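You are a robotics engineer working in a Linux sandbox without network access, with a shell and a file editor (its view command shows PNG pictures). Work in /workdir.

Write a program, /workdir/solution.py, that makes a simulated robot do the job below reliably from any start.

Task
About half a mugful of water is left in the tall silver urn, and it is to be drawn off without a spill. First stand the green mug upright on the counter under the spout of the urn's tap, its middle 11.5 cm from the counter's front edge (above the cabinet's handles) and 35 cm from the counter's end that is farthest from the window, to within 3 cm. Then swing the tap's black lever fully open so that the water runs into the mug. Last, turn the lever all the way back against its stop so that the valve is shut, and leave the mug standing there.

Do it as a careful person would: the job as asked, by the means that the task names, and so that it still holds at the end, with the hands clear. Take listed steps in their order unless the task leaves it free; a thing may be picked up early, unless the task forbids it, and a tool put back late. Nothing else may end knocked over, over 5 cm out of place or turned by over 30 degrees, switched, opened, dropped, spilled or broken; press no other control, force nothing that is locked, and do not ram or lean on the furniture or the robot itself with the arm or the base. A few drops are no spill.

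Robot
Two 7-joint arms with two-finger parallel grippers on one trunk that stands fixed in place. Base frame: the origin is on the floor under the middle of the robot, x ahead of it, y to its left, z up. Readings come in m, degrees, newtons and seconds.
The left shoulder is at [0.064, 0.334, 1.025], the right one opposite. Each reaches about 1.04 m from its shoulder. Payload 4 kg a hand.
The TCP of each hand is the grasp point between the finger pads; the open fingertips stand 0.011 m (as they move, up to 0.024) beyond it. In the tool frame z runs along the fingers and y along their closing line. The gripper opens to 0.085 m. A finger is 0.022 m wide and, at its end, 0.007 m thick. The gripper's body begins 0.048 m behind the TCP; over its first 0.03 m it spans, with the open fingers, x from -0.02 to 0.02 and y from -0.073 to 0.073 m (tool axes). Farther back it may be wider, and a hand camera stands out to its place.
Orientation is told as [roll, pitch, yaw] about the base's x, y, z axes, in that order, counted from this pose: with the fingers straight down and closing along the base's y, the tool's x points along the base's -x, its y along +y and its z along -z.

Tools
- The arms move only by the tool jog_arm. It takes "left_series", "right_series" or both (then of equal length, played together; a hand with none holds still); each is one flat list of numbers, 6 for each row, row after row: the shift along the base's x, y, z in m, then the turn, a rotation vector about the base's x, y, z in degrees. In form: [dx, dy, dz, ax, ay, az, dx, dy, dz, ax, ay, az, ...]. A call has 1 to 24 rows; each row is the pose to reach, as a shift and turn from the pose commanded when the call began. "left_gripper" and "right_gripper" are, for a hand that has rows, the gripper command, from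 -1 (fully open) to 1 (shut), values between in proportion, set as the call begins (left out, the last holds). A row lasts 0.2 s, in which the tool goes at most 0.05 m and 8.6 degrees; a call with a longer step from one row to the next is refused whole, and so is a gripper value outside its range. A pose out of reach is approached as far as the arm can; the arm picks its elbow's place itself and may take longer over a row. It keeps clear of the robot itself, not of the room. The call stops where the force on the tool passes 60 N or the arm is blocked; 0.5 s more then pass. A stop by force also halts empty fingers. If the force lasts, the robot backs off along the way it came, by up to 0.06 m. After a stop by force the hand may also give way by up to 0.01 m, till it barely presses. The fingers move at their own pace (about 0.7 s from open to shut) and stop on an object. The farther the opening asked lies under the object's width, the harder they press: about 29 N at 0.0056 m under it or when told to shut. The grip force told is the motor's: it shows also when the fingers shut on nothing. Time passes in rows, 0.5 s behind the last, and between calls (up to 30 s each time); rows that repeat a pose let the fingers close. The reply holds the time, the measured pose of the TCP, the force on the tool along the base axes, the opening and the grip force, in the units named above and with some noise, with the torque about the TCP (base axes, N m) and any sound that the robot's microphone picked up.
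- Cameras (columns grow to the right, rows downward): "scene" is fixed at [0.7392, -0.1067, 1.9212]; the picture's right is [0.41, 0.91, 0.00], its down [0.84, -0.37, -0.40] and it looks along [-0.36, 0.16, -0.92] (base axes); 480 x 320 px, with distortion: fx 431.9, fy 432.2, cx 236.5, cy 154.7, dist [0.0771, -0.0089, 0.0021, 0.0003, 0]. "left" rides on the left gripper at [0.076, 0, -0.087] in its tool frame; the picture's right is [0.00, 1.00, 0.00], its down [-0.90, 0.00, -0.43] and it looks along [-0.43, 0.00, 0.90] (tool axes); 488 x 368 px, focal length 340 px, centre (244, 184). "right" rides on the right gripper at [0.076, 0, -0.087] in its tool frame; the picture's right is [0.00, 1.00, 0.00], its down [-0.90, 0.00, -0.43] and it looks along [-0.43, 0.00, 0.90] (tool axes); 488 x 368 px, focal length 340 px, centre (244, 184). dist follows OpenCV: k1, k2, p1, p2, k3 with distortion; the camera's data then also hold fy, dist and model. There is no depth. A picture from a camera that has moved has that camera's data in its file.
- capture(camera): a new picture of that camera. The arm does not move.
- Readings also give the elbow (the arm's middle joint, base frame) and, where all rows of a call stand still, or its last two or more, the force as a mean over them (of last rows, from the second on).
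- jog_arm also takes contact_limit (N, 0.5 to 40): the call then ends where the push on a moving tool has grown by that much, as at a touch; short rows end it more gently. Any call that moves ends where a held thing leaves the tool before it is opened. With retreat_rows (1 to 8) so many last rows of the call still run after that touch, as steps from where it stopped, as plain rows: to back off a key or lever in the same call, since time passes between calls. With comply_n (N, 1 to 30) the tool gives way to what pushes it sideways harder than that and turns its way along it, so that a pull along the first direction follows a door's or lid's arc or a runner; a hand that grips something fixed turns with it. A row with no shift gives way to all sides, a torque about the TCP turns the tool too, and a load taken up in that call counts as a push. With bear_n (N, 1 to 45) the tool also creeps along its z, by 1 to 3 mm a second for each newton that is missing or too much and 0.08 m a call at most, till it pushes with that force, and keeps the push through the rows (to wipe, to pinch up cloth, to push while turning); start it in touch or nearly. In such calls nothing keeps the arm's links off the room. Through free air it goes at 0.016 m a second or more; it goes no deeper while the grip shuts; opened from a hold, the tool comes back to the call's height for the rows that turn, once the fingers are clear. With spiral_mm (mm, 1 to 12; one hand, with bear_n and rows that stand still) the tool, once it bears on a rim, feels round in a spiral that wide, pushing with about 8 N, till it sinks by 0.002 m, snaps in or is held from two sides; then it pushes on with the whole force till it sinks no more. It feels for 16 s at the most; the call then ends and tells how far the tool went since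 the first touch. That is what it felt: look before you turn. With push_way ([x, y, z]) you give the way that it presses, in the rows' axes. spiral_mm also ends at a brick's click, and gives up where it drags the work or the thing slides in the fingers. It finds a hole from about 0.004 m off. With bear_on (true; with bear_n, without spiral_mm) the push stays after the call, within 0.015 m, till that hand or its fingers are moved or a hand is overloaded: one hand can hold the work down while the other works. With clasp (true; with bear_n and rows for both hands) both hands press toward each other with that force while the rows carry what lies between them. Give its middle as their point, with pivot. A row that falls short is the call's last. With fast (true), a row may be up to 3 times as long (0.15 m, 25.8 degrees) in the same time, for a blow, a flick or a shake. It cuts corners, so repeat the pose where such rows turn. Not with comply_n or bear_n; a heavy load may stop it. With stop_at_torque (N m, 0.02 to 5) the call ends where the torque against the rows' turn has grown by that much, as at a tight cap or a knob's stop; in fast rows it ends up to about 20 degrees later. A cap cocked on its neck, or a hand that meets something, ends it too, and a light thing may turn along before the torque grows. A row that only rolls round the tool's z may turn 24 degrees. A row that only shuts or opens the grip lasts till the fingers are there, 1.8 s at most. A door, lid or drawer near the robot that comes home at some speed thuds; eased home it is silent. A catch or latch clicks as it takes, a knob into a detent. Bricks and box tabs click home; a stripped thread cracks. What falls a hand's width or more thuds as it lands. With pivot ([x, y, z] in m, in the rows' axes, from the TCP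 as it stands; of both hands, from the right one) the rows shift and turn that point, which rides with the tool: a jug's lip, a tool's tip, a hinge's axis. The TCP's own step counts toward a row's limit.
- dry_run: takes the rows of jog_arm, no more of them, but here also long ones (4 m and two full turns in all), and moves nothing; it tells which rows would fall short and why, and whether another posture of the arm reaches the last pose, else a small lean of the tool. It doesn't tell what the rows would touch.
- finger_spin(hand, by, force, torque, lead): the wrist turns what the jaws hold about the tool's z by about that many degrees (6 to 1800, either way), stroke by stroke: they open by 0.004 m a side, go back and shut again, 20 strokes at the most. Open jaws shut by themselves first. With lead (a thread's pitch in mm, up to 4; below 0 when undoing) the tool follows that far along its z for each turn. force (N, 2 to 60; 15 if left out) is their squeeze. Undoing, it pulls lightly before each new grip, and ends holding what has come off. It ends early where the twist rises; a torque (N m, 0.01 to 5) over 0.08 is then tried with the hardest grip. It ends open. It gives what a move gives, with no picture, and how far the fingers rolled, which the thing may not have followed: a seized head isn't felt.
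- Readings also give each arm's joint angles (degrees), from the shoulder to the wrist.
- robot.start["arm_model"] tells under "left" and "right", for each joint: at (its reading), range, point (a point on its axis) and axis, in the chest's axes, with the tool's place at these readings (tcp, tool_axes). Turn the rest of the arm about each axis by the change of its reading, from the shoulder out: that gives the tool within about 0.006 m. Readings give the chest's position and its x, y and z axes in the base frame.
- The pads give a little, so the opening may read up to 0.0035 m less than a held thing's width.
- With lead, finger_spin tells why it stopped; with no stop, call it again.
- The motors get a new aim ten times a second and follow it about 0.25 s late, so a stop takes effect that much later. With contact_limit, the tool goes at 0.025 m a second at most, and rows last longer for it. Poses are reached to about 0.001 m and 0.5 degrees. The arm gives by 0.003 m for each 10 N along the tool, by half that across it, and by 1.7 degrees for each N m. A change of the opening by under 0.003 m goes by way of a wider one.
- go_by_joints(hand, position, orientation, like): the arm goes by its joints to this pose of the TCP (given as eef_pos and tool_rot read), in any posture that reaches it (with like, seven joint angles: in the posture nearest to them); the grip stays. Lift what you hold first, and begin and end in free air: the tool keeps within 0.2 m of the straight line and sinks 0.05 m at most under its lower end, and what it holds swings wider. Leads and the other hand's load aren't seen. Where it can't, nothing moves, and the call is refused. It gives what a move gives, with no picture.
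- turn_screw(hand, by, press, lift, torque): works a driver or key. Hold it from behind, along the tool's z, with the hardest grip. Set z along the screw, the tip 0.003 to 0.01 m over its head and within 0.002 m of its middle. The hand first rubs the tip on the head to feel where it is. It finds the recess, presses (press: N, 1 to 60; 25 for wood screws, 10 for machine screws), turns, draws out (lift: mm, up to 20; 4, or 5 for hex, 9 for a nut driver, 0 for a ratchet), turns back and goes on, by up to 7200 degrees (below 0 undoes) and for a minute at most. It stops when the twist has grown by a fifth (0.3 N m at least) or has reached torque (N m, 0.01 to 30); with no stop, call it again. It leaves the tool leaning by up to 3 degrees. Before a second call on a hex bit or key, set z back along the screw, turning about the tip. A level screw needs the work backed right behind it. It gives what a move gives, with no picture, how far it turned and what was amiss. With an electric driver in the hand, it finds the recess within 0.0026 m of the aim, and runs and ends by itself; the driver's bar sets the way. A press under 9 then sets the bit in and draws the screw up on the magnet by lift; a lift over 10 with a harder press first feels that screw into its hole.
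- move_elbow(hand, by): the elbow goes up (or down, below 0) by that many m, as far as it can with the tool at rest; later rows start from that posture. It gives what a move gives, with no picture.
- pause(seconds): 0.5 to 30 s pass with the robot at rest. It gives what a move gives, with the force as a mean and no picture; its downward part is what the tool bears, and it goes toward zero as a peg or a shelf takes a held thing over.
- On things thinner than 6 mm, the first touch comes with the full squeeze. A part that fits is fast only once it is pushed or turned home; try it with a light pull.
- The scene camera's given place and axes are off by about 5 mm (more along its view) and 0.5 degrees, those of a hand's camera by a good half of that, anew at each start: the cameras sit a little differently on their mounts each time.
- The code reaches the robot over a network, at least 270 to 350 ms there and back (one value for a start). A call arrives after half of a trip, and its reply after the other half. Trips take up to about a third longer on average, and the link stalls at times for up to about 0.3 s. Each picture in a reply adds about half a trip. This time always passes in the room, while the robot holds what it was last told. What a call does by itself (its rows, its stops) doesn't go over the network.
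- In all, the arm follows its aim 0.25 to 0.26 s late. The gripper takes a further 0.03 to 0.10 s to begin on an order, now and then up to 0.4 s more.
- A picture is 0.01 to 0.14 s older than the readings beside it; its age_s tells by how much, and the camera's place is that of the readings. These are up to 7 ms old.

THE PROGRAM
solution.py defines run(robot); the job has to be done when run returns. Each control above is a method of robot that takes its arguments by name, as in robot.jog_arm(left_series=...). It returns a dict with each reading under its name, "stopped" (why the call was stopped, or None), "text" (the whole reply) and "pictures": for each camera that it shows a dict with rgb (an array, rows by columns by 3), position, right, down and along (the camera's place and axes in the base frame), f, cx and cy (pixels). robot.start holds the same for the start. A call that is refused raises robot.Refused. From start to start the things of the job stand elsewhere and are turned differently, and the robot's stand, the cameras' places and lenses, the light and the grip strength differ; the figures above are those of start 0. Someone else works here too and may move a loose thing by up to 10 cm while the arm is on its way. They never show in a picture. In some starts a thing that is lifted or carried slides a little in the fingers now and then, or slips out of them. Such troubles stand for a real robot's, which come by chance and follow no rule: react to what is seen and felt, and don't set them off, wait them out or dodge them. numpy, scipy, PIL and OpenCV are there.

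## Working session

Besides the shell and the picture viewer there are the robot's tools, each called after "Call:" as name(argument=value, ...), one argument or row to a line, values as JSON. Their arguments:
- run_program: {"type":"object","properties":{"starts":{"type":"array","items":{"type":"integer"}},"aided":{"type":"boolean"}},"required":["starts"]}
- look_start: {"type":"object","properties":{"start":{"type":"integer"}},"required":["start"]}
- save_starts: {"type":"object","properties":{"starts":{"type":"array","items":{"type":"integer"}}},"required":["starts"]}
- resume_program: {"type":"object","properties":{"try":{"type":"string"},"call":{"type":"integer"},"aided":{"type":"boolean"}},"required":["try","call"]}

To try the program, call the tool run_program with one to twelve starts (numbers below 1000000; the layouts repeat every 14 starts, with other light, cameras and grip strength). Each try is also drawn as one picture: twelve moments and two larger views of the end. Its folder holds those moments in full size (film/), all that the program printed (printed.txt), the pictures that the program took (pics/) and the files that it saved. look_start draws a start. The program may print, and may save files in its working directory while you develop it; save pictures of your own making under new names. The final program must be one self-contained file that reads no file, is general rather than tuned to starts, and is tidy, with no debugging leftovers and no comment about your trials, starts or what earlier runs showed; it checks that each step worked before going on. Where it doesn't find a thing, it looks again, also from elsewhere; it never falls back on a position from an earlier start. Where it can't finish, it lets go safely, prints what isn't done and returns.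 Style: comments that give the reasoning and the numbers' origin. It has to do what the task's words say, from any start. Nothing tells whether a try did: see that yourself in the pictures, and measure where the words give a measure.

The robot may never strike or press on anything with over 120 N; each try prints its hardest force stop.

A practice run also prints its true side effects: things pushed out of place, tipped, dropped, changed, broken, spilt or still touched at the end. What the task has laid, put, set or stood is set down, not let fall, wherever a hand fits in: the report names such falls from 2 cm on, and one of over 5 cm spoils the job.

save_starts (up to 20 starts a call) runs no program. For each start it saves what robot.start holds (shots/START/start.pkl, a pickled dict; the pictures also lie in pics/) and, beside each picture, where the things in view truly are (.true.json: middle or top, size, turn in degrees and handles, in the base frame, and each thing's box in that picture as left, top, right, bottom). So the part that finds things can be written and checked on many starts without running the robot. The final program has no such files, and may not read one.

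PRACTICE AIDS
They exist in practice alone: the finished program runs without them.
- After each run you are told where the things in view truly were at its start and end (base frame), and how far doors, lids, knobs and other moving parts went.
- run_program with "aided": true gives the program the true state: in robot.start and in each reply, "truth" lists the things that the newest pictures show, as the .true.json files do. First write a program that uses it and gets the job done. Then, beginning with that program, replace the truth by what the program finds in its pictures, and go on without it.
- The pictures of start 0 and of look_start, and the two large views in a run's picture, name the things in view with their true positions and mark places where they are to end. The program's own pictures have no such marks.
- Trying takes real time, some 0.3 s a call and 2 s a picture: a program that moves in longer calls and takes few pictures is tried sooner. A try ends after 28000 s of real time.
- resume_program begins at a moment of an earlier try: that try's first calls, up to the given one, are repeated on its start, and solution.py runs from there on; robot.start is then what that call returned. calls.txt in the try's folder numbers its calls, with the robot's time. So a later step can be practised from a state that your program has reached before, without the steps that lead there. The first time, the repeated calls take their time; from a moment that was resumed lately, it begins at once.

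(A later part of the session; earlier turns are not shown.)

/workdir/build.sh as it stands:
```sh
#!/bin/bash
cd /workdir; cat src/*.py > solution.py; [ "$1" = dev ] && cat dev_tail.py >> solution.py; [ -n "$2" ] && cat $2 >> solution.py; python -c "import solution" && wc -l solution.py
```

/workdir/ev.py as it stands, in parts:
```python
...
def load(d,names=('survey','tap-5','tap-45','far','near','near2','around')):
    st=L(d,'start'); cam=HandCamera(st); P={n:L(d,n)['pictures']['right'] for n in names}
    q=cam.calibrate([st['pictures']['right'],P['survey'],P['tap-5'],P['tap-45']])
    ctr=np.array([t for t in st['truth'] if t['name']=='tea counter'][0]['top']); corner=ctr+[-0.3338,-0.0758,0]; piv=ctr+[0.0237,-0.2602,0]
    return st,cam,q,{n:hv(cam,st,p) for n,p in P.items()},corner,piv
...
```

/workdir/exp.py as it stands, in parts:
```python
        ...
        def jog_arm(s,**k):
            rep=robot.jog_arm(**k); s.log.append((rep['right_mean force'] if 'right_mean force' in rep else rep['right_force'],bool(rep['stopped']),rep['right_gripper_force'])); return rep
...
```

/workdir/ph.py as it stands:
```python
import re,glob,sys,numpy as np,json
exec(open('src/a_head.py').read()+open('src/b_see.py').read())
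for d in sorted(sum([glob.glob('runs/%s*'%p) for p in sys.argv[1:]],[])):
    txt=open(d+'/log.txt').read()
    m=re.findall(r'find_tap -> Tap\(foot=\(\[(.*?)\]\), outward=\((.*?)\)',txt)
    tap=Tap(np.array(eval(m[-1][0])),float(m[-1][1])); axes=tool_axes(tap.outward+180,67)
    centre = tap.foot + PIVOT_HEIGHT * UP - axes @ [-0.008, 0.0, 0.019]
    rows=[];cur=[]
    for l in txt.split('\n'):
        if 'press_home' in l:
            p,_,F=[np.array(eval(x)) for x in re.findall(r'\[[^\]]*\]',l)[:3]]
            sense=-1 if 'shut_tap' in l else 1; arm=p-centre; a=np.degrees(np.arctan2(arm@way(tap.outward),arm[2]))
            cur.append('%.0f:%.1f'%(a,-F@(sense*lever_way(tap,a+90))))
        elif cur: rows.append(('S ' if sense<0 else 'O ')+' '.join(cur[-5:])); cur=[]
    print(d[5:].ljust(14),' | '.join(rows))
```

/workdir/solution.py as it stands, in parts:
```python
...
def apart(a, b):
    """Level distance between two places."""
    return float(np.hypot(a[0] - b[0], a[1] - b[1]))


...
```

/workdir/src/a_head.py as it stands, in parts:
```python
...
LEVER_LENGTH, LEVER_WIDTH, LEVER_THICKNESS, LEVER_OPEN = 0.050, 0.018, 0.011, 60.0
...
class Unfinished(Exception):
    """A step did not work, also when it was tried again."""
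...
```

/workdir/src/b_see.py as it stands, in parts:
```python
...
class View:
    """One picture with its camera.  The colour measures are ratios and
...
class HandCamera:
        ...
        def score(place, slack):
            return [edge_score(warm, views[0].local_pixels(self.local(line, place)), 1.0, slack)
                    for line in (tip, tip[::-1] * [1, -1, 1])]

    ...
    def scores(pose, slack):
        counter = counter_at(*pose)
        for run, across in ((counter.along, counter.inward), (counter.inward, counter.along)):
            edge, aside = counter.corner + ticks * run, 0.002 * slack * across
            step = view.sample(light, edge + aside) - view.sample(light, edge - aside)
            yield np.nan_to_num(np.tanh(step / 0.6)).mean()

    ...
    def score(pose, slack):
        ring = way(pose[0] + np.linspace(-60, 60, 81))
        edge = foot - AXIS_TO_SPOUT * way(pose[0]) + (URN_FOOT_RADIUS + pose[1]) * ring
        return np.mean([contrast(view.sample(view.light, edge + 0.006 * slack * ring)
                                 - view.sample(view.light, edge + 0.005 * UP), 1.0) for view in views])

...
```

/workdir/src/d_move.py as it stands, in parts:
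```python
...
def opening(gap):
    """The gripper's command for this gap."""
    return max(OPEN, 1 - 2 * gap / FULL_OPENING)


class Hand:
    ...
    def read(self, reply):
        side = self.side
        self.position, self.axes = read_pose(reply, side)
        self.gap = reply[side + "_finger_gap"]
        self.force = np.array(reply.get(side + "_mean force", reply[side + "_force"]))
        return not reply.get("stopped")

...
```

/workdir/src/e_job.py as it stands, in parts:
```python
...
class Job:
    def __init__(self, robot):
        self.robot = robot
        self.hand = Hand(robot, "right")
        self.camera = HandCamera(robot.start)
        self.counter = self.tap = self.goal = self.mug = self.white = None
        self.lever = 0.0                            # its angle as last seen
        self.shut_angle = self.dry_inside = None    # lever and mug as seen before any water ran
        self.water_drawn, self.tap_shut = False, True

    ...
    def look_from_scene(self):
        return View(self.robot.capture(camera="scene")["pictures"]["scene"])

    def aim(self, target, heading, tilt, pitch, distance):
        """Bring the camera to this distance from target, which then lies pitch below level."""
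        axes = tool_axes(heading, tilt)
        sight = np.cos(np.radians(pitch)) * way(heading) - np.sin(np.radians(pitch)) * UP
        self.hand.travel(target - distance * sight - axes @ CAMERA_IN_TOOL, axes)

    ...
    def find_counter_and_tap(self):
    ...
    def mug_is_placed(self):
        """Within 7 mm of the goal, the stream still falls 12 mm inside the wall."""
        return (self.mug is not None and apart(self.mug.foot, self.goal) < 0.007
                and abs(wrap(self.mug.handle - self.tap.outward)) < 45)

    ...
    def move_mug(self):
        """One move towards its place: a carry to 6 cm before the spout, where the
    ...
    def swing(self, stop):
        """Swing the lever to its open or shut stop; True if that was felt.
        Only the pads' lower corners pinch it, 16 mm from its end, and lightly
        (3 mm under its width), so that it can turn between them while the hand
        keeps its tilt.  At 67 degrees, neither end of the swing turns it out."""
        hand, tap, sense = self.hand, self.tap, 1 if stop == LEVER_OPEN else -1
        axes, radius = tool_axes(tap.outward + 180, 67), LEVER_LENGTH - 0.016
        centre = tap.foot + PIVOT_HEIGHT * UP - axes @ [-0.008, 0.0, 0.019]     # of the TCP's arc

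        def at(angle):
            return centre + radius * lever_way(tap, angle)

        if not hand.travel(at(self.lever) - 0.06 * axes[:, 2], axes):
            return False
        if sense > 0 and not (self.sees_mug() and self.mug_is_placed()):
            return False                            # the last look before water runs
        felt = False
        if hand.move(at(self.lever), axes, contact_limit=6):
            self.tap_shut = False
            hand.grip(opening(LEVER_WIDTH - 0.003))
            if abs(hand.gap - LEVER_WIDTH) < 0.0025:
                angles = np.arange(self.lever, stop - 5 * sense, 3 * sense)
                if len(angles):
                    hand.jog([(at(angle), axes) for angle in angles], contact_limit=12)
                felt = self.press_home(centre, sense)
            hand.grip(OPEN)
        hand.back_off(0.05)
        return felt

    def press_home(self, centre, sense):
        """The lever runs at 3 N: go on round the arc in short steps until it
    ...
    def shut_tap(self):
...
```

```bash
cd /workdir && python - <<'EOF'
def sub(fn,*pairs):
    s=open(fn).read()
    for a,b in pairs:
        assert s.count(a)==1,(fn,a,s.count(a))
        s=s.replace(a,b)
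    open(fn,'w').write(s)
sub('src/e_job.py',
('''        keeps its tilt.  At 67 degrees, neither end of the swing turns it out."""
        hand, tap, sense = self.hand, self.tap, 1 if stop == LEVER_OPEN else -1
''','''        keeps its tilt.  At 67 degrees, neither end of the swing turns it out.
        A lever already near the stop need not turn, and is pinched half as hard
        again, so that the pads do not slide before the stop is felt."""
        hand, tap, sense = self.hand, self.tap, 1 if stop == LEVER_OPEN else -1
        pinch = 0.003 if abs(self.lever - stop) > 8 else 0.0045
'''),
('opening(LEVER_WIDTH - 0.003)','opening(LEVER_WIDTH - pinch)'))
EOF
cat > t_retry.py <<'EOF'

_swing = Job.swing
_seen = set()
def _sw(self, stop):
    r = _swing(self, stop)
    if stop not in _seen:
        _seen.add(stop); return False
    return r
Job.swing = _sw
EOF
./build.sh dev t_retry.py
```

```text
1089 solution.py
```

Call:
run_program(
  starts=[808,52,54,43,11],
  aided=true,
)

```text
start 808: the program ran to its end; ended at 259 s after 123 calls; force stops 0; side effects: none; picture: runs/018_start808/film.png
truly, at the start (base frame, m): mug middle [0.593, 0.107, 0.972], turned -115.0 degrees; tea counter top [0.53, 0.106, 0.925], turned -135.0 degrees; urn tap lever middle [0.554, -0.154, 1.098], turned to 0.0 degrees (shut 0.0, open 60.0); mug middle [0.415, -0.005, 0.972], turned -75.0 degrees; urn heat dial middle [0.62, -0.119, 0.976], turned to 180.0 degrees (shut 180.0, open 0.0); urn middle [0.681, -0.214, 1.2], turned -115.0 degrees
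truly, at the end (base frame, m): mug middle [0.522, -0.135, 0.972], turned 159.0 degrees; tea counter top [0.53, 0.106, 0.925], turned -135.0 degrees; urn tap lever middle [0.553, -0.155, 1.098], turned to 0.0 degrees (shut 0.0, open 60.0); mug middle [0.415, -0.005, 0.972], turned -75.0 degrees; urn heat dial middle [0.62, -0.12, 0.976], turned to 180.0 degrees (shut 180.0, open 0.0); urn middle [0.681, -0.214, 1.2], turned -115.0 degrees; urn cord middle [0.811, 0.088, 0.945]; urn lid middle [0.704, -0.225, 1.492], turned -115.0 degrees
truly, parts that move: urn tap lever turns from 0 (shut) to 60 (open) degrees: 0 at the start, 0 to 60 on the way, 0 at the end; urn heat dial turns from 180 (shut) to 0 (open) degrees: 180 at the start, 180 to 180 on the way, 180 at the end; wooden cabinet drawer slides from 0 (shut) to 475 (open) mm: 0 at the start, 0 to 0 on the way, 0 at the end
Done: the water is in the green mug under the spout, and the tap is shut.

start 52: the program ran to its end; ended at 237 s after 112 calls; force stops 0; side effects: none; picture: runs/018_start52/film.png
truly, at the start (base frame, m): mug middle [0.593, 0.107, 0.972], turned -115.0 degrees; tea counter top [0.53, 0.106, 0.925], turned -135.0 degrees; urn tap lever middle [0.554, -0.154, 1.098], turned to 0.0 degrees (shut 0.0, open 60.0); mug middle [0.415, -0.005, 0.972], turned -75.0 degrees; urn heat dial middle [0.62, -0.119, 0.976], turned to 180.0 degrees (shut 180.0, open 0.0); urn middle [0.681, -0.214, 1.2], turned -115.0 degrees
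truly, at the end (base frame, m): mug middle [0.529, -0.135, 0.972], turned 159.0 degrees; tea counter top [0.53, 0.106, 0.925], turned -135.0 degrees; urn tap lever middle [0.553, -0.155, 1.098], turned to 0.1 degrees (shut 0.0, open 60.0); mug middle [0.415, -0.005, 0.972], turned -75.0 degrees; urn heat dial middle [0.62, -0.12, 0.976], turned to 180.0 degrees (shut 180.0, open 0.0); urn middle [0.681, -0.214, 1.2], turned -115.0 degrees; urn cord middle [0.811, 0.088, 0.945]; urn lid middle [0.704, -0.225, 1.492], turned -115.0 degrees
truly, parts that move: urn tap lever turns from 0 (shut) to 60 (open) degrees: 0 at the start, 0 to 60 on the way, 0.1 at the end; urn heat dial turns from 180 (shut) to 0 (open) degrees: 180 at the start, 180 to 180 on the way, 180 at the end; wooden cabinet drawer slides from 0 (shut) to 475 (open) mm: 0 at the start, 0 to 0 on the way, 0 at the end
Done: the water is in the green mug under the spout, and the tap is shut.

start 54: the program ran to its end; ended at 240 s after 109 calls; force stops 0; side effects: none; picture: runs/018_start54/film.png
truly, at the start (base frame, m): mug middle [0.59, 0.231, 0.972], turned -115.0 degrees; tea counter top [0.601, 0.106, 0.925], turned -135.0 degrees; urn tap lever middle [0.624, -0.154, 1.098], turned to 0.0 degrees (shut 0.0, open 60.0); mug middle [0.393, 0.012, 0.972], turned -75.0 degrees
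truly, at the end (base frame, m): mug middle [0.594, -0.136, 0.972], turned 152.0 degrees; tea counter top [0.601, 0.106, 0.925], turned -135.0 degrees; urn tap lever middle [0.624, -0.154, 1.098], turned to 0.0 degrees (shut 0.0, open 60.0); mug middle [0.393, 0.012, 0.972], turned -75.0 degrees; urn heat dial middle [0.691, -0.119, 0.976], turned to 180.0 degrees (shut 180.0, open 0.0); urn middle [0.752, -0.214, 1.2], turned -115.0 degrees; urn cord middle [0.882, 0.088, 0.945]; urn lid middle [0.775, -0.224, 1.492], turned -115.0 degrees
truly, parts that move: urn tap lever turns from 0 (shut) to 60 (open) degrees: 0 at the start, 0 to 60 on the way, 0 at the end; urn heat dial turns from 180 (shut) to 0 (open) degrees: 180 at the start, 180 to 180 on the way, 180 at the end; wooden cabinet drawer slides from 0 (shut) to 475 (open) mm: 0 at the start, 0 to 0 on the way, 0 at the end
Done: the water is in the green mug under the spout, and the tap is shut.

start 43: the program ran to its end; ended at 232 s after 107 calls; force stops 0; side effects: none; picture: runs/018_start43/film.png
truly, at the start (base frame, m): mug middle [0.555, 0.182, 0.972], turned -115.0 degrees; tea counter top [0.53, 0.106, 0.925], turned -135.0 degrees; urn tap lever middle [0.554, -0.154, 1.098], turned to 0.0 degrees (shut 0.0, open 60.0); mug middle [0.384, 0.074, 0.972], turned -75.0 degrees; urn heat dial middle [0.62, -0.119, 0.976], turned to 180.0 degrees (shut 180.0, open 0.0); urn middle [0.681, -0.214, 1.2], turned -115.0 degrees; urn lid middle [0.704, -0.224, 1.492], turned -115.0 degrees
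truly, at the end (base frame, m): mug middle [0.527, -0.134, 0.972], turned 155.0 degrees; tea counter top [0.53, 0.106, 0.925], turned -135.0 degrees; urn tap lever middle [0.553, -0.155, 1.098], turned to 0.0 degrees (shut 0.0, open 60.0); mug middle [0.384, 0.074, 0.972], turned -75.0 degrees; urn heat dial middle [0.62, -0.12, 0.976], turned to 180.0 degrees (shut 180.0, open 0.0); urn middle [0.681, -0.214, 1.2], turned -115.0 degrees; urn cord middle [0.811, 0.088, 0.945]; urn lid middle [0.704, -0.225, 1.492], turned -115.0 degrees
truly, parts that move: urn tap lever turns from 0 (shut) to 60 (open) degrees: 0 at the start, 0 to 60 on the way, 0 at the end; urn heat dial turns from 180 (shut) to 0 (open) degrees: 180 at the start, 180 to 180 on the way, 180 at the end; wooden cabinet drawer slides from 0 (shut) to 475 (open) mm: 0 at the start, 0 to 0 on the way, 0 at the end
Done: the water is in the green mug under the spout, and the tap is shut.

start 11: the program ran to its end; ended at 246 s after 116 calls; force stops 0; side effects: none; picture: runs/018_start11/film.png
truly, at the start (base frame, m): mug middle [0.476, 0.09, 0.972], turned -115.0 degrees; tea counter top [0.566, 0.071, 0.925], turned -135.0 degrees; urn tap lever middle [0.589, -0.19, 1.098], turned to 0.0 degrees (shut 0.0, open 60.0); mug middle [0.348, -0.033, 0.972], turned -75.0 degrees; urn heat dial middle [0.655, -0.155, 0.976], turned to 180.0 degrees (shut 180.0, open 0.0)
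truly, at the end (base frame, m): mug middle [0.562, -0.171, 0.972], turned 157.0 degrees; tea counter top [0.566, 0.071, 0.925], turned -135.0 degrees; urn tap lever middle [0.589, -0.19, 1.098], turned to 0.0 degrees (shut 0.0, open 60.0); mug middle [0.348, -0.033, 0.972], turned -75.0 degrees; urn heat dial middle [0.655, -0.155, 0.976], turned to 180.0 degrees (shut 180.0, open 0.0); urn middle [0.716, -0.249, 1.2], turned -115.0 degrees; urn cord middle [0.847, 0.053, 0.945]; urn lid middle [0.739, -0.26, 1.492], turned -115.0 degrees
truly, parts that move: urn tap lever turns from 0 (shut) to 60 (open) degrees: 0 at the start, 0 to 60 on the way, 0 at the end; urn heat dial turns from 180 (shut) to 0 (open) degrees: 180 at the start, 180 to 180 on the way, 180 at the end; wooden cabinet drawer slides from 0 (shut) to 475 (open) mm: 0 at the start, 0 to 0 on the way, 0 at the end
Done: the water is in the green mug under the spout, and the tap is shut.
```

```bash
cd /workdir && python ph.py 018; python - <<'EOF'
import pickle,glob
for d in sorted(glob.glob('/workdir/runs/018_*')):
    o=[]
    for f in sorted(glob.glob(d+'/c*.pkl')):
        r=pickle.load(open(f,'rb'))
        if r['who'].startswith('look_at_tap'): o+=[t['now'] for t in r['truth'] if 'lever' in t['name']]
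    print(d[-12:],o)
EOF
grep -h "grip/swing" runs/018_start52/log.txt | cut -c1-130
```

```text
018_start11    O 57:3.0 59:5.4 59:5.5 59:8.1 | O 59:0.3 59:1.6 59:4.1 59:5.8 59:9.9 | S 6:4.2 3:4.4 3:4.4 -1:3.7 -1:7.7 | S 2:2.2 2:5.5 2:9.4
018_start43    O 57:3.3 60:3.3 61:3.4 63:5.6 63:8.2 | O 57:0.8 58:3.6 58:5.6 58:8.4 | S 2:3.0 -1:1.9 -4:2.3 -5:4.7 -5:7.5 | S 1:5.3 1:7.1
018_start52    O 62:1.7 63:3.4 63:4.9 63:7.0 64:7.9 | O 57:2.1 57:4.3 57:6.4 58:9.1 | S -3:1.6 -4:2.0 -6:3.9 -6:5.7 -9:7.3 | S -0:3.3 -0:7.9
018_start54    O 58:2.9 61:3.1 64:3.3 64:6.5 64:9.2 | O 62:4.0 62:5.0 62:7.4 | S 6:3.1 3:3.3 0:3.7 0:6.1 0:8.7 | S 8:3.0 8:2.9 8:6.7 8:9.0
018_start808   O 65:5.2 68:6.9 69:6.6 71:6.4 74:6.9 | O 58:2.7 58:6.1 58:8.7 | S -6:6.2 -7:6.5 -10:6.4 -13:5.9 -15:5.9 | S -1:3.4 -1:6.6 -1:8.3
/018_start11 [0.0, 60.0, 60.0, 0.0, 0.0]
/018_start43 [0.0, 60.0, 60.0, -0.0, 0.0]
/018_start52 [0.0, 60.0, 60.0, 0.0, 0.1]
/018_start54 [0.0, 60.0, 60.0, -0.0, 0.0]
018_start808 [0.0, 60.0, 60.0, -0.0, 0.0]
56 t118 grip/swing/_sw/draw_water/work [0.5386, -0.1477, 1.1215] [-0.1, 67.3, 155.8] F[1.44, 2.11, -0.07] gap 0.0180 J[42, 17, -15
66 t140 grip/swing/_sw/draw_water/work [0.5096, -0.135, 1.1028] [-0.4, 67.5, 155.1] F[0.0, 0.14, 0.11] gap 0.0851 J[46, 19, -16, 1
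73 t154 grip/swing/_sw/draw_water/work [0.5111, -0.1353, 1.1072] [-0.3, 67.0, 155.3] F[0.06, 0.44, -0.08] gap 0.0179 J[48, 18, -14
78 t164 grip/swing/_sw/draw_water/work [0.5108, -0.1354, 1.1066] [-0.8, 67.6, 154.8] F[0.18, 0.14, 0.29] gap 0.0851 J[48, 18, -14,
89 t191 grip/swing/_sw/shut_tap/work [0.5117, -0.1358, 1.1063] [-0.9, 67.0, 154.8] F[0.75, 1.59, 0.06] gap 0.0180 J[50, 18, -11, 1
99 t212 grip/swing/_sw/shut_tap/work [0.5428, -0.1511, 1.1208] [0.4, 67.0, 156.2] F[-0.02, 0.19, -0.18] gap 0.0850 J[46, 17, -9, 1
105 t225 grip/swing/_sw/shut_tap/work [0.5384, -0.1481, 1.1198] [-0.1, 66.9, 155.4] F[-0.22, -0.15, -0.03] gap 0.0178 J[47, 17, -8
108 t231 grip/swing/_sw/shut_tap/work [0.5384, -0.1479, 1.12] [-0.1, 66.8, 155.3] F[0.0, 0.0, -0.14] gap 0.0846 J[47, 17, -8, 110,
```

View /workdir/runs/017_start707/film.png

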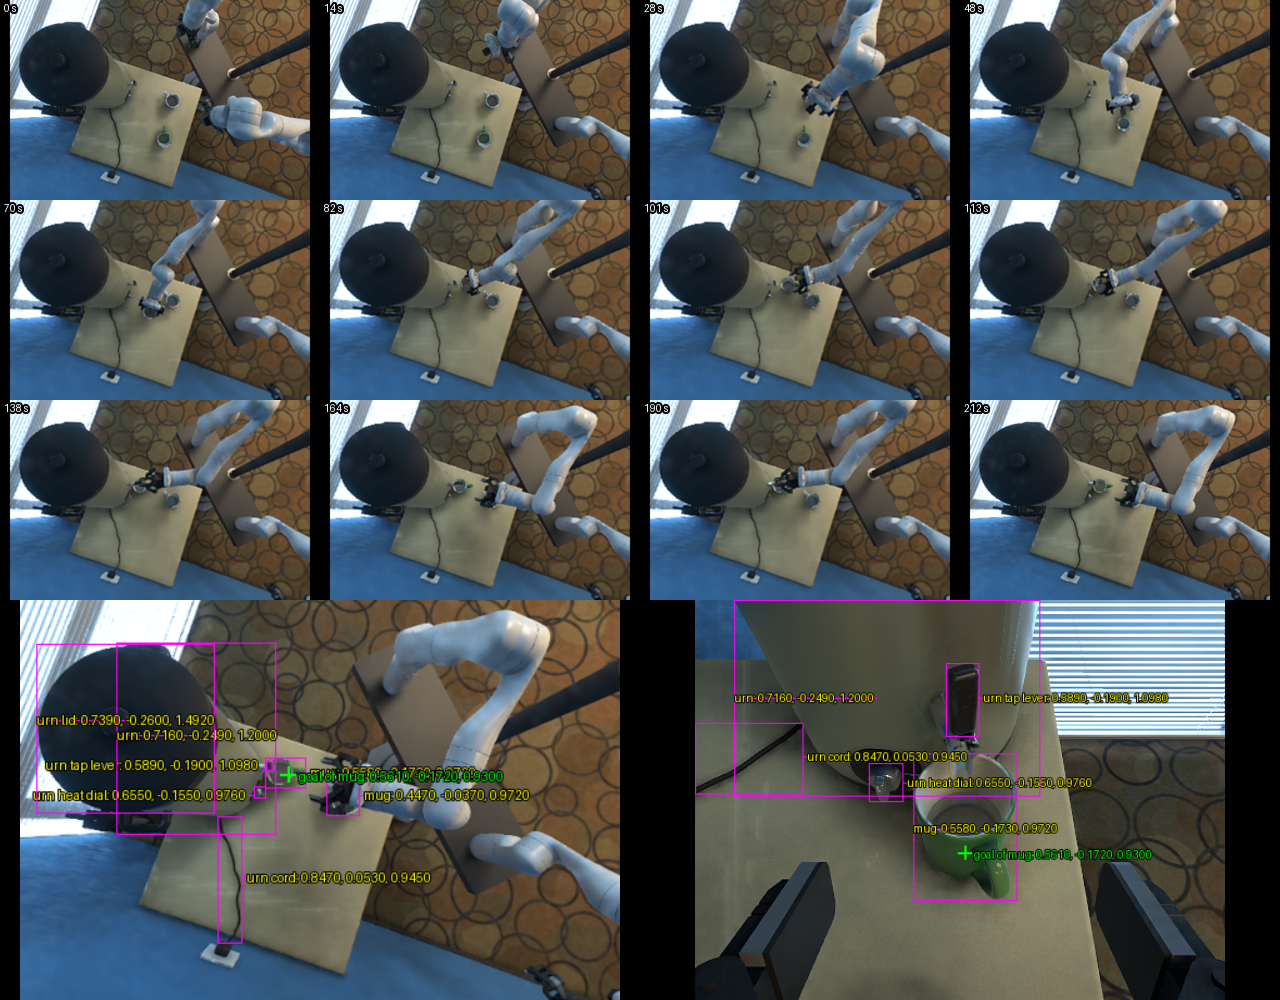

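```bash
cd /workdir && cat > t_fail.py <<'EOF'

_carry = Job.carry_mug
def _c(self, route, hold):
    if self.tap.foot[0] > 0.6:
        _carry(self, route[:1] + [(route[0][0] + 0.3 * (route[1][0] - route[0][0]), route[0][1])], hold)
        raise Unfinished("test: in the hand")
    return _carry(self, route, hold)
Job.carry_mug = _c
_ph = Job.press_home
def _p(self, centre, sense):
    if sense > 0: self.robot.jog_arm(right_series=[1.0, 0, 0, 0, 0, 0])
    return _ph(self, centre, sense)
Job.press_home = _p
EOF
./build.sh dev t_fail.py
```

```text
1093 solution.py
```

Call:
run_program(
  starts=[6,3],
  aided=true,
)

```text
start 6: the program ran to its end; ended at 54 s after 26 calls; force stops 0; side effects: none; picture: runs/019_start6/film.png
truly, at the start (base frame, m): mug middle [0.634, 0.138, 0.972], turned -115.0 degrees; tea counter top [0.601, 0.106, 0.925], turned -135.0 degrees; urn tap lever middle [0.624, -0.154, 1.098], turned to 0.0 degrees (shut 0.0, open 60.0); mug middle [0.475, 0.006, 0.972], turned -75.0 degrees
truly, at the end (base frame, m): mug middle [0.633, 0.108, 0.972], turned -115.0 degrees; tea counter top [0.601, 0.106, 0.925], turned -135.0 degrees; urn tap lever middle [0.624, -0.154, 1.098], turned to 0.0 degrees (shut 0.0, open 60.0); mug middle [0.475, 0.006, 0.972], turned -75.0 degrees; urn heat dial middle [0.691, -0.119, 0.976], turned to 180.0 degrees (shut 180.0, open 0.0); urn cord middle [0.882, 0.088, 0.945]; urn middle [0.752, -0.214, 1.2], turned -115.0 degrees
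truly, parts that move: urn tap lever turns from 0 (shut) to 60 (open) degrees: 0 at the start, 0 to 0 on the way, 0 at the end; urn heat dial turns from 180 (shut) to 0 (open) degrees: 180 at the start, 180 to 180 on the way, 180 at the end; wooden cabinet drawer slides from 0 (shut) to 475 (open) mm: 0 at the start, 0 to 0 on the way, 0 at the end
Stopped: test: in the hand.  Not done: mug under the spout, water drawn.

start 3: the program ran to its end; ended at 168 s after 78 calls; force stops 0; side effects: none; picture: runs/019_start3/film.png
truly, at the start (base frame, m): mug middle [0.475, 0.137, 0.972], turned -115.0 degrees; tea counter top [0.53, 0.106, 0.925], turned -135.0 degrees; urn tap lever middle [0.554, -0.154, 1.098], turned to 0.0 degrees (shut 0.0, open 60.0); mug middle [0.401, 0.009, 0.972], turned -75.0 degrees; urn heat dial middle [0.62, -0.119, 0.976], turned to 180.0 degrees (shut 180.0, open 0.0); urn middle [0.681, -0.214, 1.2], turned -115.0 degrees
truly, at the end (base frame, m): mug middle [0.528, -0.133, 0.972], turned 158.0 degrees; tea counter top [0.53, 0.106, 0.925], turned -135.0 degrees; urn tap lever middle [0.554, -0.152, 1.098], turned to -0.0 degrees (shut 0.0, open 60.0); mug middle [0.401, 0.009, 0.972], turned -75.0 degrees; urn heat dial middle [0.621, -0.117, 0.976], turned to 180.0 degrees (shut 180.0, open 0.0); urn middle [0.681, -0.212, 1.2], turned -116.0 degrees; urn cord middle [0.811, 0.089, 0.945]; urn lid middle [0.704, -0.223, 1.492], turned -116.0 degrees
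truly, parts that move: urn tap lever turns from 0 (shut) to 60 (open) degrees: 0 at the start, 0 to 45.5 on the way, -0 at the end; urn heat dial turns from 180 (shut) to 0 (open) degrees: 180 at the start, 180 to 180 on the way, 180 at the end; wooden cabinet drawer slides from 0 (shut) to 475 (open) mm: 0 at the start, 0 to 0 on the way, 0 at the end
Stopped: row 1 steps farther than a row can; nothing moved.  Not done: water drawn.
```

```bash
cd /workdir && python - <<'EOF'
def sub(fn,*pairs):
    s=open(fn).read()
    for a,b in pairs:
        assert s.count(a)==1,(fn,a,s.count(a))
        s=s.replace(a,b)
    open(fn,'w').write(s)
sub('src/e_job.py',
('''                felt = self.press_home(centre, sense)
''','''                self.lever = stop
                felt = self.press_home(centre, sense)
'''),
('# its angle as last seen','# its angle, as last seen or set'))
EOF
./build.sh; sed -n '/^# -* job/,$p' solution.py; python - <<'EOF'
import ast,re
src=open('/workdir/solution.py').read(); t=ast.parse(src)
names=set()
for n in ast.walk(t):
    if isinstance(n,(ast.FunctionDef,ast.ClassDef)): names.add(n.name)
for n in t.body:
    if isinstance(n,ast.Assign):
        for x in ast.walk(n.targets[0]):
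            if isinstance(x,ast.Name): names.add(x.id)
print('unused:',[n for n in names if len(re.findall(r'\b%s\b'%n,src))<2])
print(re.findall(r'.*(?:truth|open\(|pickle|trial[^,)]|start \d).*',src))
EOF
```

```text
1047 solution.py
# ----------------------------------------------------------------------- job

# Views of the counter's free part: straight down on all of it, then aslant at its
# front, its back and its end.  Each is the point looked at (from the corner, along
# and inward), the heading from the front edge, and the tilt, pitch and distance.
COUNTER_VIEWS = ((0.18, 0.20, 65, 26, 90, 0.50), (0.25, 0.14, 35, 40, 70, 0.42),
                 (0.17, 0.43, 90, 40, 70, 0.44), (0.08, 0.17, 90, 20, 85, 0.45))


class Job:
    def __init__(self, robot):
        self.robot = robot
        self.hand = Hand(robot, "right")
        self.camera = HandCamera(robot.start)
        self.counter = self.tap = self.goal = self.mug = self.white = None
        self.lever = 0.0                            # its angle, as last seen or set
        self.shut_angle = self.dry_inside = None    # lever and mug as seen before any water ran
        self.water_drawn, self.tap_shut = False, True

    # ---- looking

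    def shoot(self):
        """What the hand camera's view is made of."""
        picture = self.robot.capture(camera="right")["pictures"]["right"]
        return picture, self.hand.position, self.hand.gap

    def look(self):
        return self.camera.view(*self.shoot())

    def look_from_scene(self):
        return View(self.robot.capture(camera="scene")["pictures"]["scene"])

    def aim(self, target, heading, tilt, pitch, distance):
        """Bring the camera to this distance from target, which then lies pitch below level."""
        axes = tool_axes(heading, tilt)
        sight = np.cos(np.radians(pitch)) * way(heading) - np.sin(np.radians(pitch)) * UP
        self.hand.travel(target - distance * sight - axes @ CAMERA_IN_TOOL, axes)

    def aim_at_counter(self, attempt):
        u, v, turn, *camera = COUNTER_VIEWS[attempt]
        corner, along, inward = self.counter
        self.aim(corner + u * along + v * inward, heading_of(along) + turn, *camera)

    def aim_at_tap(self, turn):
        """At the lever's height over the mug's place, heading turned from the counter's front edge."""
        target = stated_place(self.counter) + 0.03 * self.counter.along + 0.17 * UP
        self.aim(target, heading_of(self.counter.along) + turn, 55, 45, 0.24)

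    def clear_arms(self):
        """Take the left hand aside and the right one out of the scene camera's way."""
        left, height = Hand(self.robot, "left"), COUNTER_Z + 0.3
        if left.position[1] < 0.3:                  # round its own shoulder, not close by it
            left.move(np.array([0.36, 0.33, height]))
        left.move(np.array([0.28, 0.52, height]))
        if left.position[1] < 0.4:
            raise Unfinished("the left hand cannot be moved out of the way")
        # Half a roll brings the camera to the far side; the last joint allows only this way round.
        for heading in (90, 0):
            self.hand.move(np.array([0.33, -0.2, height]), tool_axes(heading, 0))

    def find_counter_and_tap(self):
        scene = self.look_from_scene()
        self.counter = search_counter(scene) or search_counter(View(self.robot.start["pictures"]["scene"]))
        for heading in (20, 50, -10):
            if self.counter is None:
                self.aim(np.array([0.42, 0.0, COUNTER_Z]), heading, 26, 90, 0.5)
                self.counter = search_counter(self.look())
        if self.counter is None:
            raise Unfinished("the counter is not seen")

        pictures = [self.robot.start["pictures"]["right"]]
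        for attempt, turns in enumerate(((40, 0), (30, -10), (20, -20))):
            self.aim_at_counter(attempt)
            shots = [self.shoot()]
            for turn in turns:
                self.aim_at_tap(turn)
                shots.append(self.shoot())
            pictures += [shot[0] for shot in shots]
            if not self.camera.calibrate(pictures):
                continue
            above, *sides = [self.camera.view(*shot) for shot in shots]
            counter = refine_counter(above, self.counter)
            self.counter = counter or self.counter
            self.tap = find_tap(sides, self.counter)
            if counter and self.tap:
                return
        raise Unfinished("the fingers, the counter's edges or the tap are not seen")

    def survey(self):
        """Find the mugs anew from above, and from elsewhere while one is missing."""
        self.mug = self.white = None
        for attempt in range(len(COUNTER_VIEWS)):
            self.aim_at_counter(attempt)
            green, white = find_mugs(self.look(), self.counter)
            self.white = white or self.white
            if green and green.handle is not None:
                self.mug = green
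            if self.mug and self.white:
                return
        if self.mug is None:
            raise Unfinished("the green mug is not seen standing on the counter")

    def sees_mug(self, view=None):
        """Whether the mug is still where it was thought; its exact place is noted."""
        self.mug = self.mug and refine_green(view or self.look(), self.mug)
        return self.mug is not None

    # ---- the mug

    def choose_goal(self):
        """The task's place is about 3 cm from the spout.  The mug's axis goes
        16 mm towards it from the spout, which leaves the stream 19 mm from the
        wall; with the handle outward, the middle of the whole is at the place."""
        offset = stated_place(self.counter) - self.tap.foot
        self.goal = self.tap.foot + offset * 0.016 / max(np.linalg.norm(offset), 0.016)
        if apart(self.goal, stated_place(self.counter)) > PLACE_TOLERANCE:
            raise Unfinished("the spout is not over the place that the task names")

    def mug_is_placed(self):
        """Within 7 mm of the goal, the stream still falls 12 mm inside the wall."""
        return (self.mug is not None and apart(self.mug.foot, self.goal) < 0.007
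                and abs(wrap(self.mug.handle - self.tap.outward)) < 45)

    def take_mug(self, heading, hold):
        """Grip the mug; False, with the hand empty, if it is not as expected.
        It is looked at again at each stage, as someone may have moved it."""
        hand, axes = self.hand, tool_axes(heading, hold.tilt)

        def short_of_mug(distance):
            return self.mug.foot + hold.height * UP - distance * axes[:, 2]

        far = (FREE_HEIGHT - hold.height) / -axes[2, 2]
        if (hand.travel(short_of_mug(far), axes) and self.sees_mug()
                and hand.move(short_of_mug(0.07), axes) and self.sees_mug()
                and hand.move(short_of_mug(0.04), axes, contact_limit=5)
                and hand.move(short_of_mug(0.0), axes, contact_limit=5)):
            if self.sees_mug() and apart(self.mug.foot, hand.position) < 0.006:
                hand.grip(SHUT)
                if self.holds_mug():
                    return True
        self.mug = None
        self.let_go()
        return False

    def holds_mug(self):
        """The opening may read 3.5 mm less than the mug's width."""
        return -0.005 < self.hand.gap - 2 * MUG_RADIUS < 0.004

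    def carry_mug(self, route, hold):
        """Lift the mug and follow the route; False if something changed on the
        way.  A mug that slides down in the fingers leaves its 3 N on the counter."""
        hand = self.hand
        height = hand.position[2] + hold.lift - COUNTER_Z
        hand.move(hand.position + hold.lift * UP, step=0.004, still=3)
        load = hand.force
        for (foot, heading), (next_foot, next_heading) in zip(route, route[1:]):
            count = int(apart(foot, next_foot) / 0.06 + abs(next_heading - heading) / 90) + 1
            for share in np.arange(1, count + 1) / count:
                position = foot + share * (next_foot - foot) + height * UP
                axes = tool_axes(heading + share * (next_heading - heading), hold.tilt)
                arrived = hand.move(position, axes, step=0.005, still=3, contact_limit=4)
                if not arrived or not self.holds_mug() or np.linalg.norm(hand.force - load) > 2.2:
                    return False
        return True

    def let_go(self):
        """Set a held mug down by touch, open the fingers and back off."""
        hand = self.hand
        if self.holds_mug():
            hand.move(hand.position - (CARRY.lift + 0.008) * UP, step=0.0015, contact_limit=3)
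        elif hand.gap < 2 * MUG_RADIUS and hand.position[2] < COUNTER_Z + MUG_HEIGHT + 0.03:
            # A finger may be inside the mug or its handle: opening fully would push it.
            hand.grip(opening(hand.gap + 0.012))
            hand.move(hand.position + 0.05 * UP, contact_limit=10)
        hand.grip(OPEN)
        if hand.position[2] < COUNTER_Z + FREE_HEIGHT - 0.02:
            hand.back_off(0.07)

    def move_mug(self):
        """One move towards its place: a carry to 6 cm before the spout, where the
        lifted mug is 1 cm clear of the tap, or from about there a slide under it."""
        tap, goal = self.tap, self.goal
        staging = tap.foot + 0.06 * way(tap.outward)
        turned_out = abs(wrap(self.mug.handle - tap.outward)) < 50
        near = apart(self.mug.foot, (goal + staging) / 2) < 0.045
        under_tap = apart(self.mug.foot, tap.foot) < MUG_RADIUS + TAP_RADIUS + LEAST_ROOM
        hold = SLIDE if under_tap or near and turned_out else CARRY
        route = plan_move(self.mug, goal if hold is SLIDE else staging, hold, self.counter, tap, self.white)
        if route is None:
            raise Unfinished("there is no room to move the mug")
        heading = route[0][1]
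        if not self.take_mug(heading, hold):
            return
        undisturbed = self.carry_mug([(self.mug.foot, heading)] + route[1:], hold)
        self.mug = Mug(np.append(self.hand.position[:2], COUNTER_Z),
                       self.mug.handle + heading_of(self.hand.axes[:, 2]) - heading)
        self.let_go()
        if undisturbed or hold is SLIDE:
            self.sees_mug()
        else:                                       # it may have met something: look all round
            self.mug = None

    def stand_mug(self):
        """Move the mug until it is seen in its place.  Each slip or surprise costs a round."""
        for _ in range(15):
            if self.mug is None:
                self.survey()
            if self.mug_is_placed():
                return
            self.move_mug()
        raise Unfinished("the mug does not come to stand in its place")

    # ---- the tap

    def look_at_tap(self):
        """A view of the lever and into the mug; the lever's angle is noted."""
        for turn in (0, -10, 35):
            self.aim_at_tap(turn)
            view = self.look()
            angle = lever_angle(view, self.tap)
            if angle is not None:
                self.lever = angle
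                return view
        raise Unfinished("the lever is not seen")

    def swing(self, stop):
        """Swing the lever to its open or shut stop; True if that was felt.
        Only the pads' lower corners pinch it, 16 mm from its end, and lightly
        (3 mm under its width), so that it can turn between them while the hand
        keeps its tilt.  At 67 degrees, neither end of the swing turns it out.
        A lever already near the stop need not turn, and is pinched half as hard
        again, so that the pads do not slide before the stop is felt."""
        hand, tap, sense = self.hand, self.tap, 1 if stop == LEVER_OPEN else -1
        pinch = 0.003 if abs(self.lever - stop) > 8 else 0.0045
        axes, radius = tool_axes(tap.outward + 180, 67), LEVER_LENGTH - 0.016
        centre = tap.foot + PIVOT_HEIGHT * UP - axes @ [-0.008, 0.0, 0.019]     # of the TCP's arc

        def at(angle):
            return centre + radius * lever_way(tap, angle)

        if not hand.travel(at(self.lever) - 0.06 * axes[:, 2], axes):
            return False
        if sense > 0 and not (self.sees_mug() and self.mug_is_placed()):
            return False                            # the last look before water runs
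        felt = False
        if hand.move(at(self.lever), axes, contact_limit=6):
            self.tap_shut = False
            hand.grip(opening(LEVER_WIDTH - pinch))
            if abs(hand.gap - LEVER_WIDTH) < 0.0025:
                angles = np.arange(self.lever, stop - 5 * sense, 3 * sense)
                if len(angles):
                    hand.jog([(at(angle), axes) for angle in angles], contact_limit=12)
                self.lever = stop
                felt = self.press_home(centre, sense)
            hand.grip(OPEN)
        hand.back_off(0.05)
        return felt

    def press_home(self, centre, sense):
        """The lever runs at 3 N: go on round the arc in short steps until it
        holds 7 N.  It is let go under that load, so it cannot spring back."""
        hand = self.hand
        for _ in range(10):
            arm = hand.position - centre
            angle = np.degrees(np.arctan2(arm @ way(self.tap.outward), arm[2]))
            onward = sense * lever_way(self.tap, angle + 90)
            hand.move(hand.position + 0.0015 * onward, still=3)
            if -hand.force @ onward > 7:
                return True
        return False

    def draw_water(self):
        """Open the tap and watch until the urn is empty.  It ends early, without
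        the water drawn, if the mug is not in its place."""
        view = self.look_at_tap()
        if not (self.sees_mug(view) and self.mug_is_placed()):
            return
        if self.dry_inside is None:
            self.shut_angle, self.dry_inside = self.lever, mug_inside(view, self.mug.foot)
        for _ in range(4):
            felt = self.swing(LEVER_OPEN)
            if not self.mug_is_placed():
                return
            view = self.look_at_tap()
            # A pixel at the lever's end is 1 degree; the touch tells the last few.
            if felt and self.lever - self.shut_angle > LEVER_OPEN - 5:
                break
        else:
            raise Unfinished("the lever does not open beyond %.0f degrees" % self.lever)

        # A stream changes the brightness in the mug by over 0.5 from one picture to
        # the next, and grain by under 0.15.  Water lightens its dark bottom by 0.3.
        foot, calm = self.mug.foot, 0
        inside = mug_inside(view, foot)
        for _ in range(15):
            self.robot.pause(seconds=5)
            view = self.look()
            if not (self.sees_mug(view) and self.mug_is_placed()):
                return
            before, inside = inside, mug_inside(view, foot)
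            calm = calm + 1 if np.abs(inside - before).max() < 0.25 else 0
            if calm >= 2 and (inside - self.dry_inside)[:4].mean() > 0.1:
                self.water_drawn = True
                return
        raise Unfinished("the water is not seen to have run out into the mug")

    def shut_tap(self):
        for _ in range(5):
            if self.tap_shut:
                return
            felt = self.swing(0.0)
            self.look_at_tap()
            self.tap_shut = felt and self.lever - self.shut_angle < 3.5
        if not self.tap_shut:
            raise Unfinished("the lever is not felt and seen against its stop")

    # ---- the whole

    def work(self):
        self.clear_arms()
        self.find_counter_and_tap()
        self.choose_goal()
        for _ in range(3):                          # again if the mug is taken from its place
            self.stand_mug()
            if not self.water_drawn:
                self.draw_water()
            self.shut_tap()
            if self.water_drawn and self.sees_mug() and self.mug_is_placed():
                return
        raise Unfinished("the mug does not stay in its place")

    def give_up(self, trouble):
        """Let go, shut the tap if that can be done, and tell what is left."""
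        try:
            self.let_go()
            self.shut_tap()
            self.hand.rise()
        except (Unfinished, self.robot.Refused) as further:
            trouble = "%s; %s" % (trouble, further)
        steps = {"mug under the spout": self.mug_is_placed(), "water drawn": self.water_drawn,
                 "tap shut": self.tap_shut}
        undone = ", ".join(step for step, done in steps.items() if not done)
        print("Stopped: %s.  Not done: %s." % (trouble, undone or "the last check"))


def run(robot):
    job = Job(robot)
    try:
        job.work()
    except (Unfinished, robot.Refused) as trouble:
        job.give_up(trouble)
    else:
        print("Done: the water is in the green mug under the spout, and the tap is shut.")
unused: []
['        place, _ = fit(lambda *trial: sum(score(*trial)), CAMERA_IN_TOOL, [0.002] * 3, reach=7)', '    pose, _ = fit(lambda *trial: sum(scores(*trial)),']
```

```bash
cd /workdir && python - <<'EOF'
def sub(fn,*pairs):
    s=open(fn).read()
    for a,b in pairs:
        assert s.count(a)==1,(fn,a,s.count(a))
        s=s.replace(a,b)
    open(fn,'w').write(s)
sub('src/b_see.py',
('lambda *trial: sum(score(*trial))','lambda at, slack: sum(score(at, slack))'),
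('lambda *trial: sum(scores(*trial))','lambda at, slack: sum(scores(at, slack))'))
sub('src/e_job.py',
('''    def mug_is_placed(self):
        """Within 7 mm of the goal, the stream still falls 12 mm inside the wall."""
        return (self.mug is not None and apart(self.mug.foot, self.goal) < 0.007
''','''    def mug_is_placed(self, within=0.009):
        """Within 9 mm of the goal, the stream still falls 10 mm inside the wall."""
        return (self.mug is not None and apart(self.mug.foot, self.goal) < within
'''),
('''            if self.mug_is_placed():
                return
            self.move_mug()
''','''            if self.mug_is_placed(within=0.007):    # leaves 2 mm for the error of later looks
                return
            self.move_mug()
'''),
('''    def look_from_scene(self):
        return View(self.robot.capture(camera="scene")["pictures"]["scene"])

''',''),
('''    def find_counter_and_tap(self):
        scene = self.look_from_scene()
''','''    def find_counter_and_tap(self):
        """The scene camera tells roughly where the counter is.  The hand camera
        then measures its edges from above, and the tap from two sides."""
        scene = View(self.robot.capture(camera="scene")["pictures"]["scene"])
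'''),
('''            if self.counter is None:
                self.aim(np.array([0.42''','''            if self.counter is None:                # look down on what lies before the robot
                self.aim(np.array([0.42'''),
('''    def shut_tap(self):
''','''    def shut_tap(self):
        """Shut the tap if it may be open: the stop must be felt, and the lever seen upright."""
'''),
('''class Job:
''','''class Job:
    """The steps of the job, and what is known of the things so far."""

'''))
EOF
./build.sh; awk 'length>112' solution.py; md5sum solution.py
```

```text
1049 solution.py
a486a58c0ff0853c44b4720c393a4106  solution.py
```

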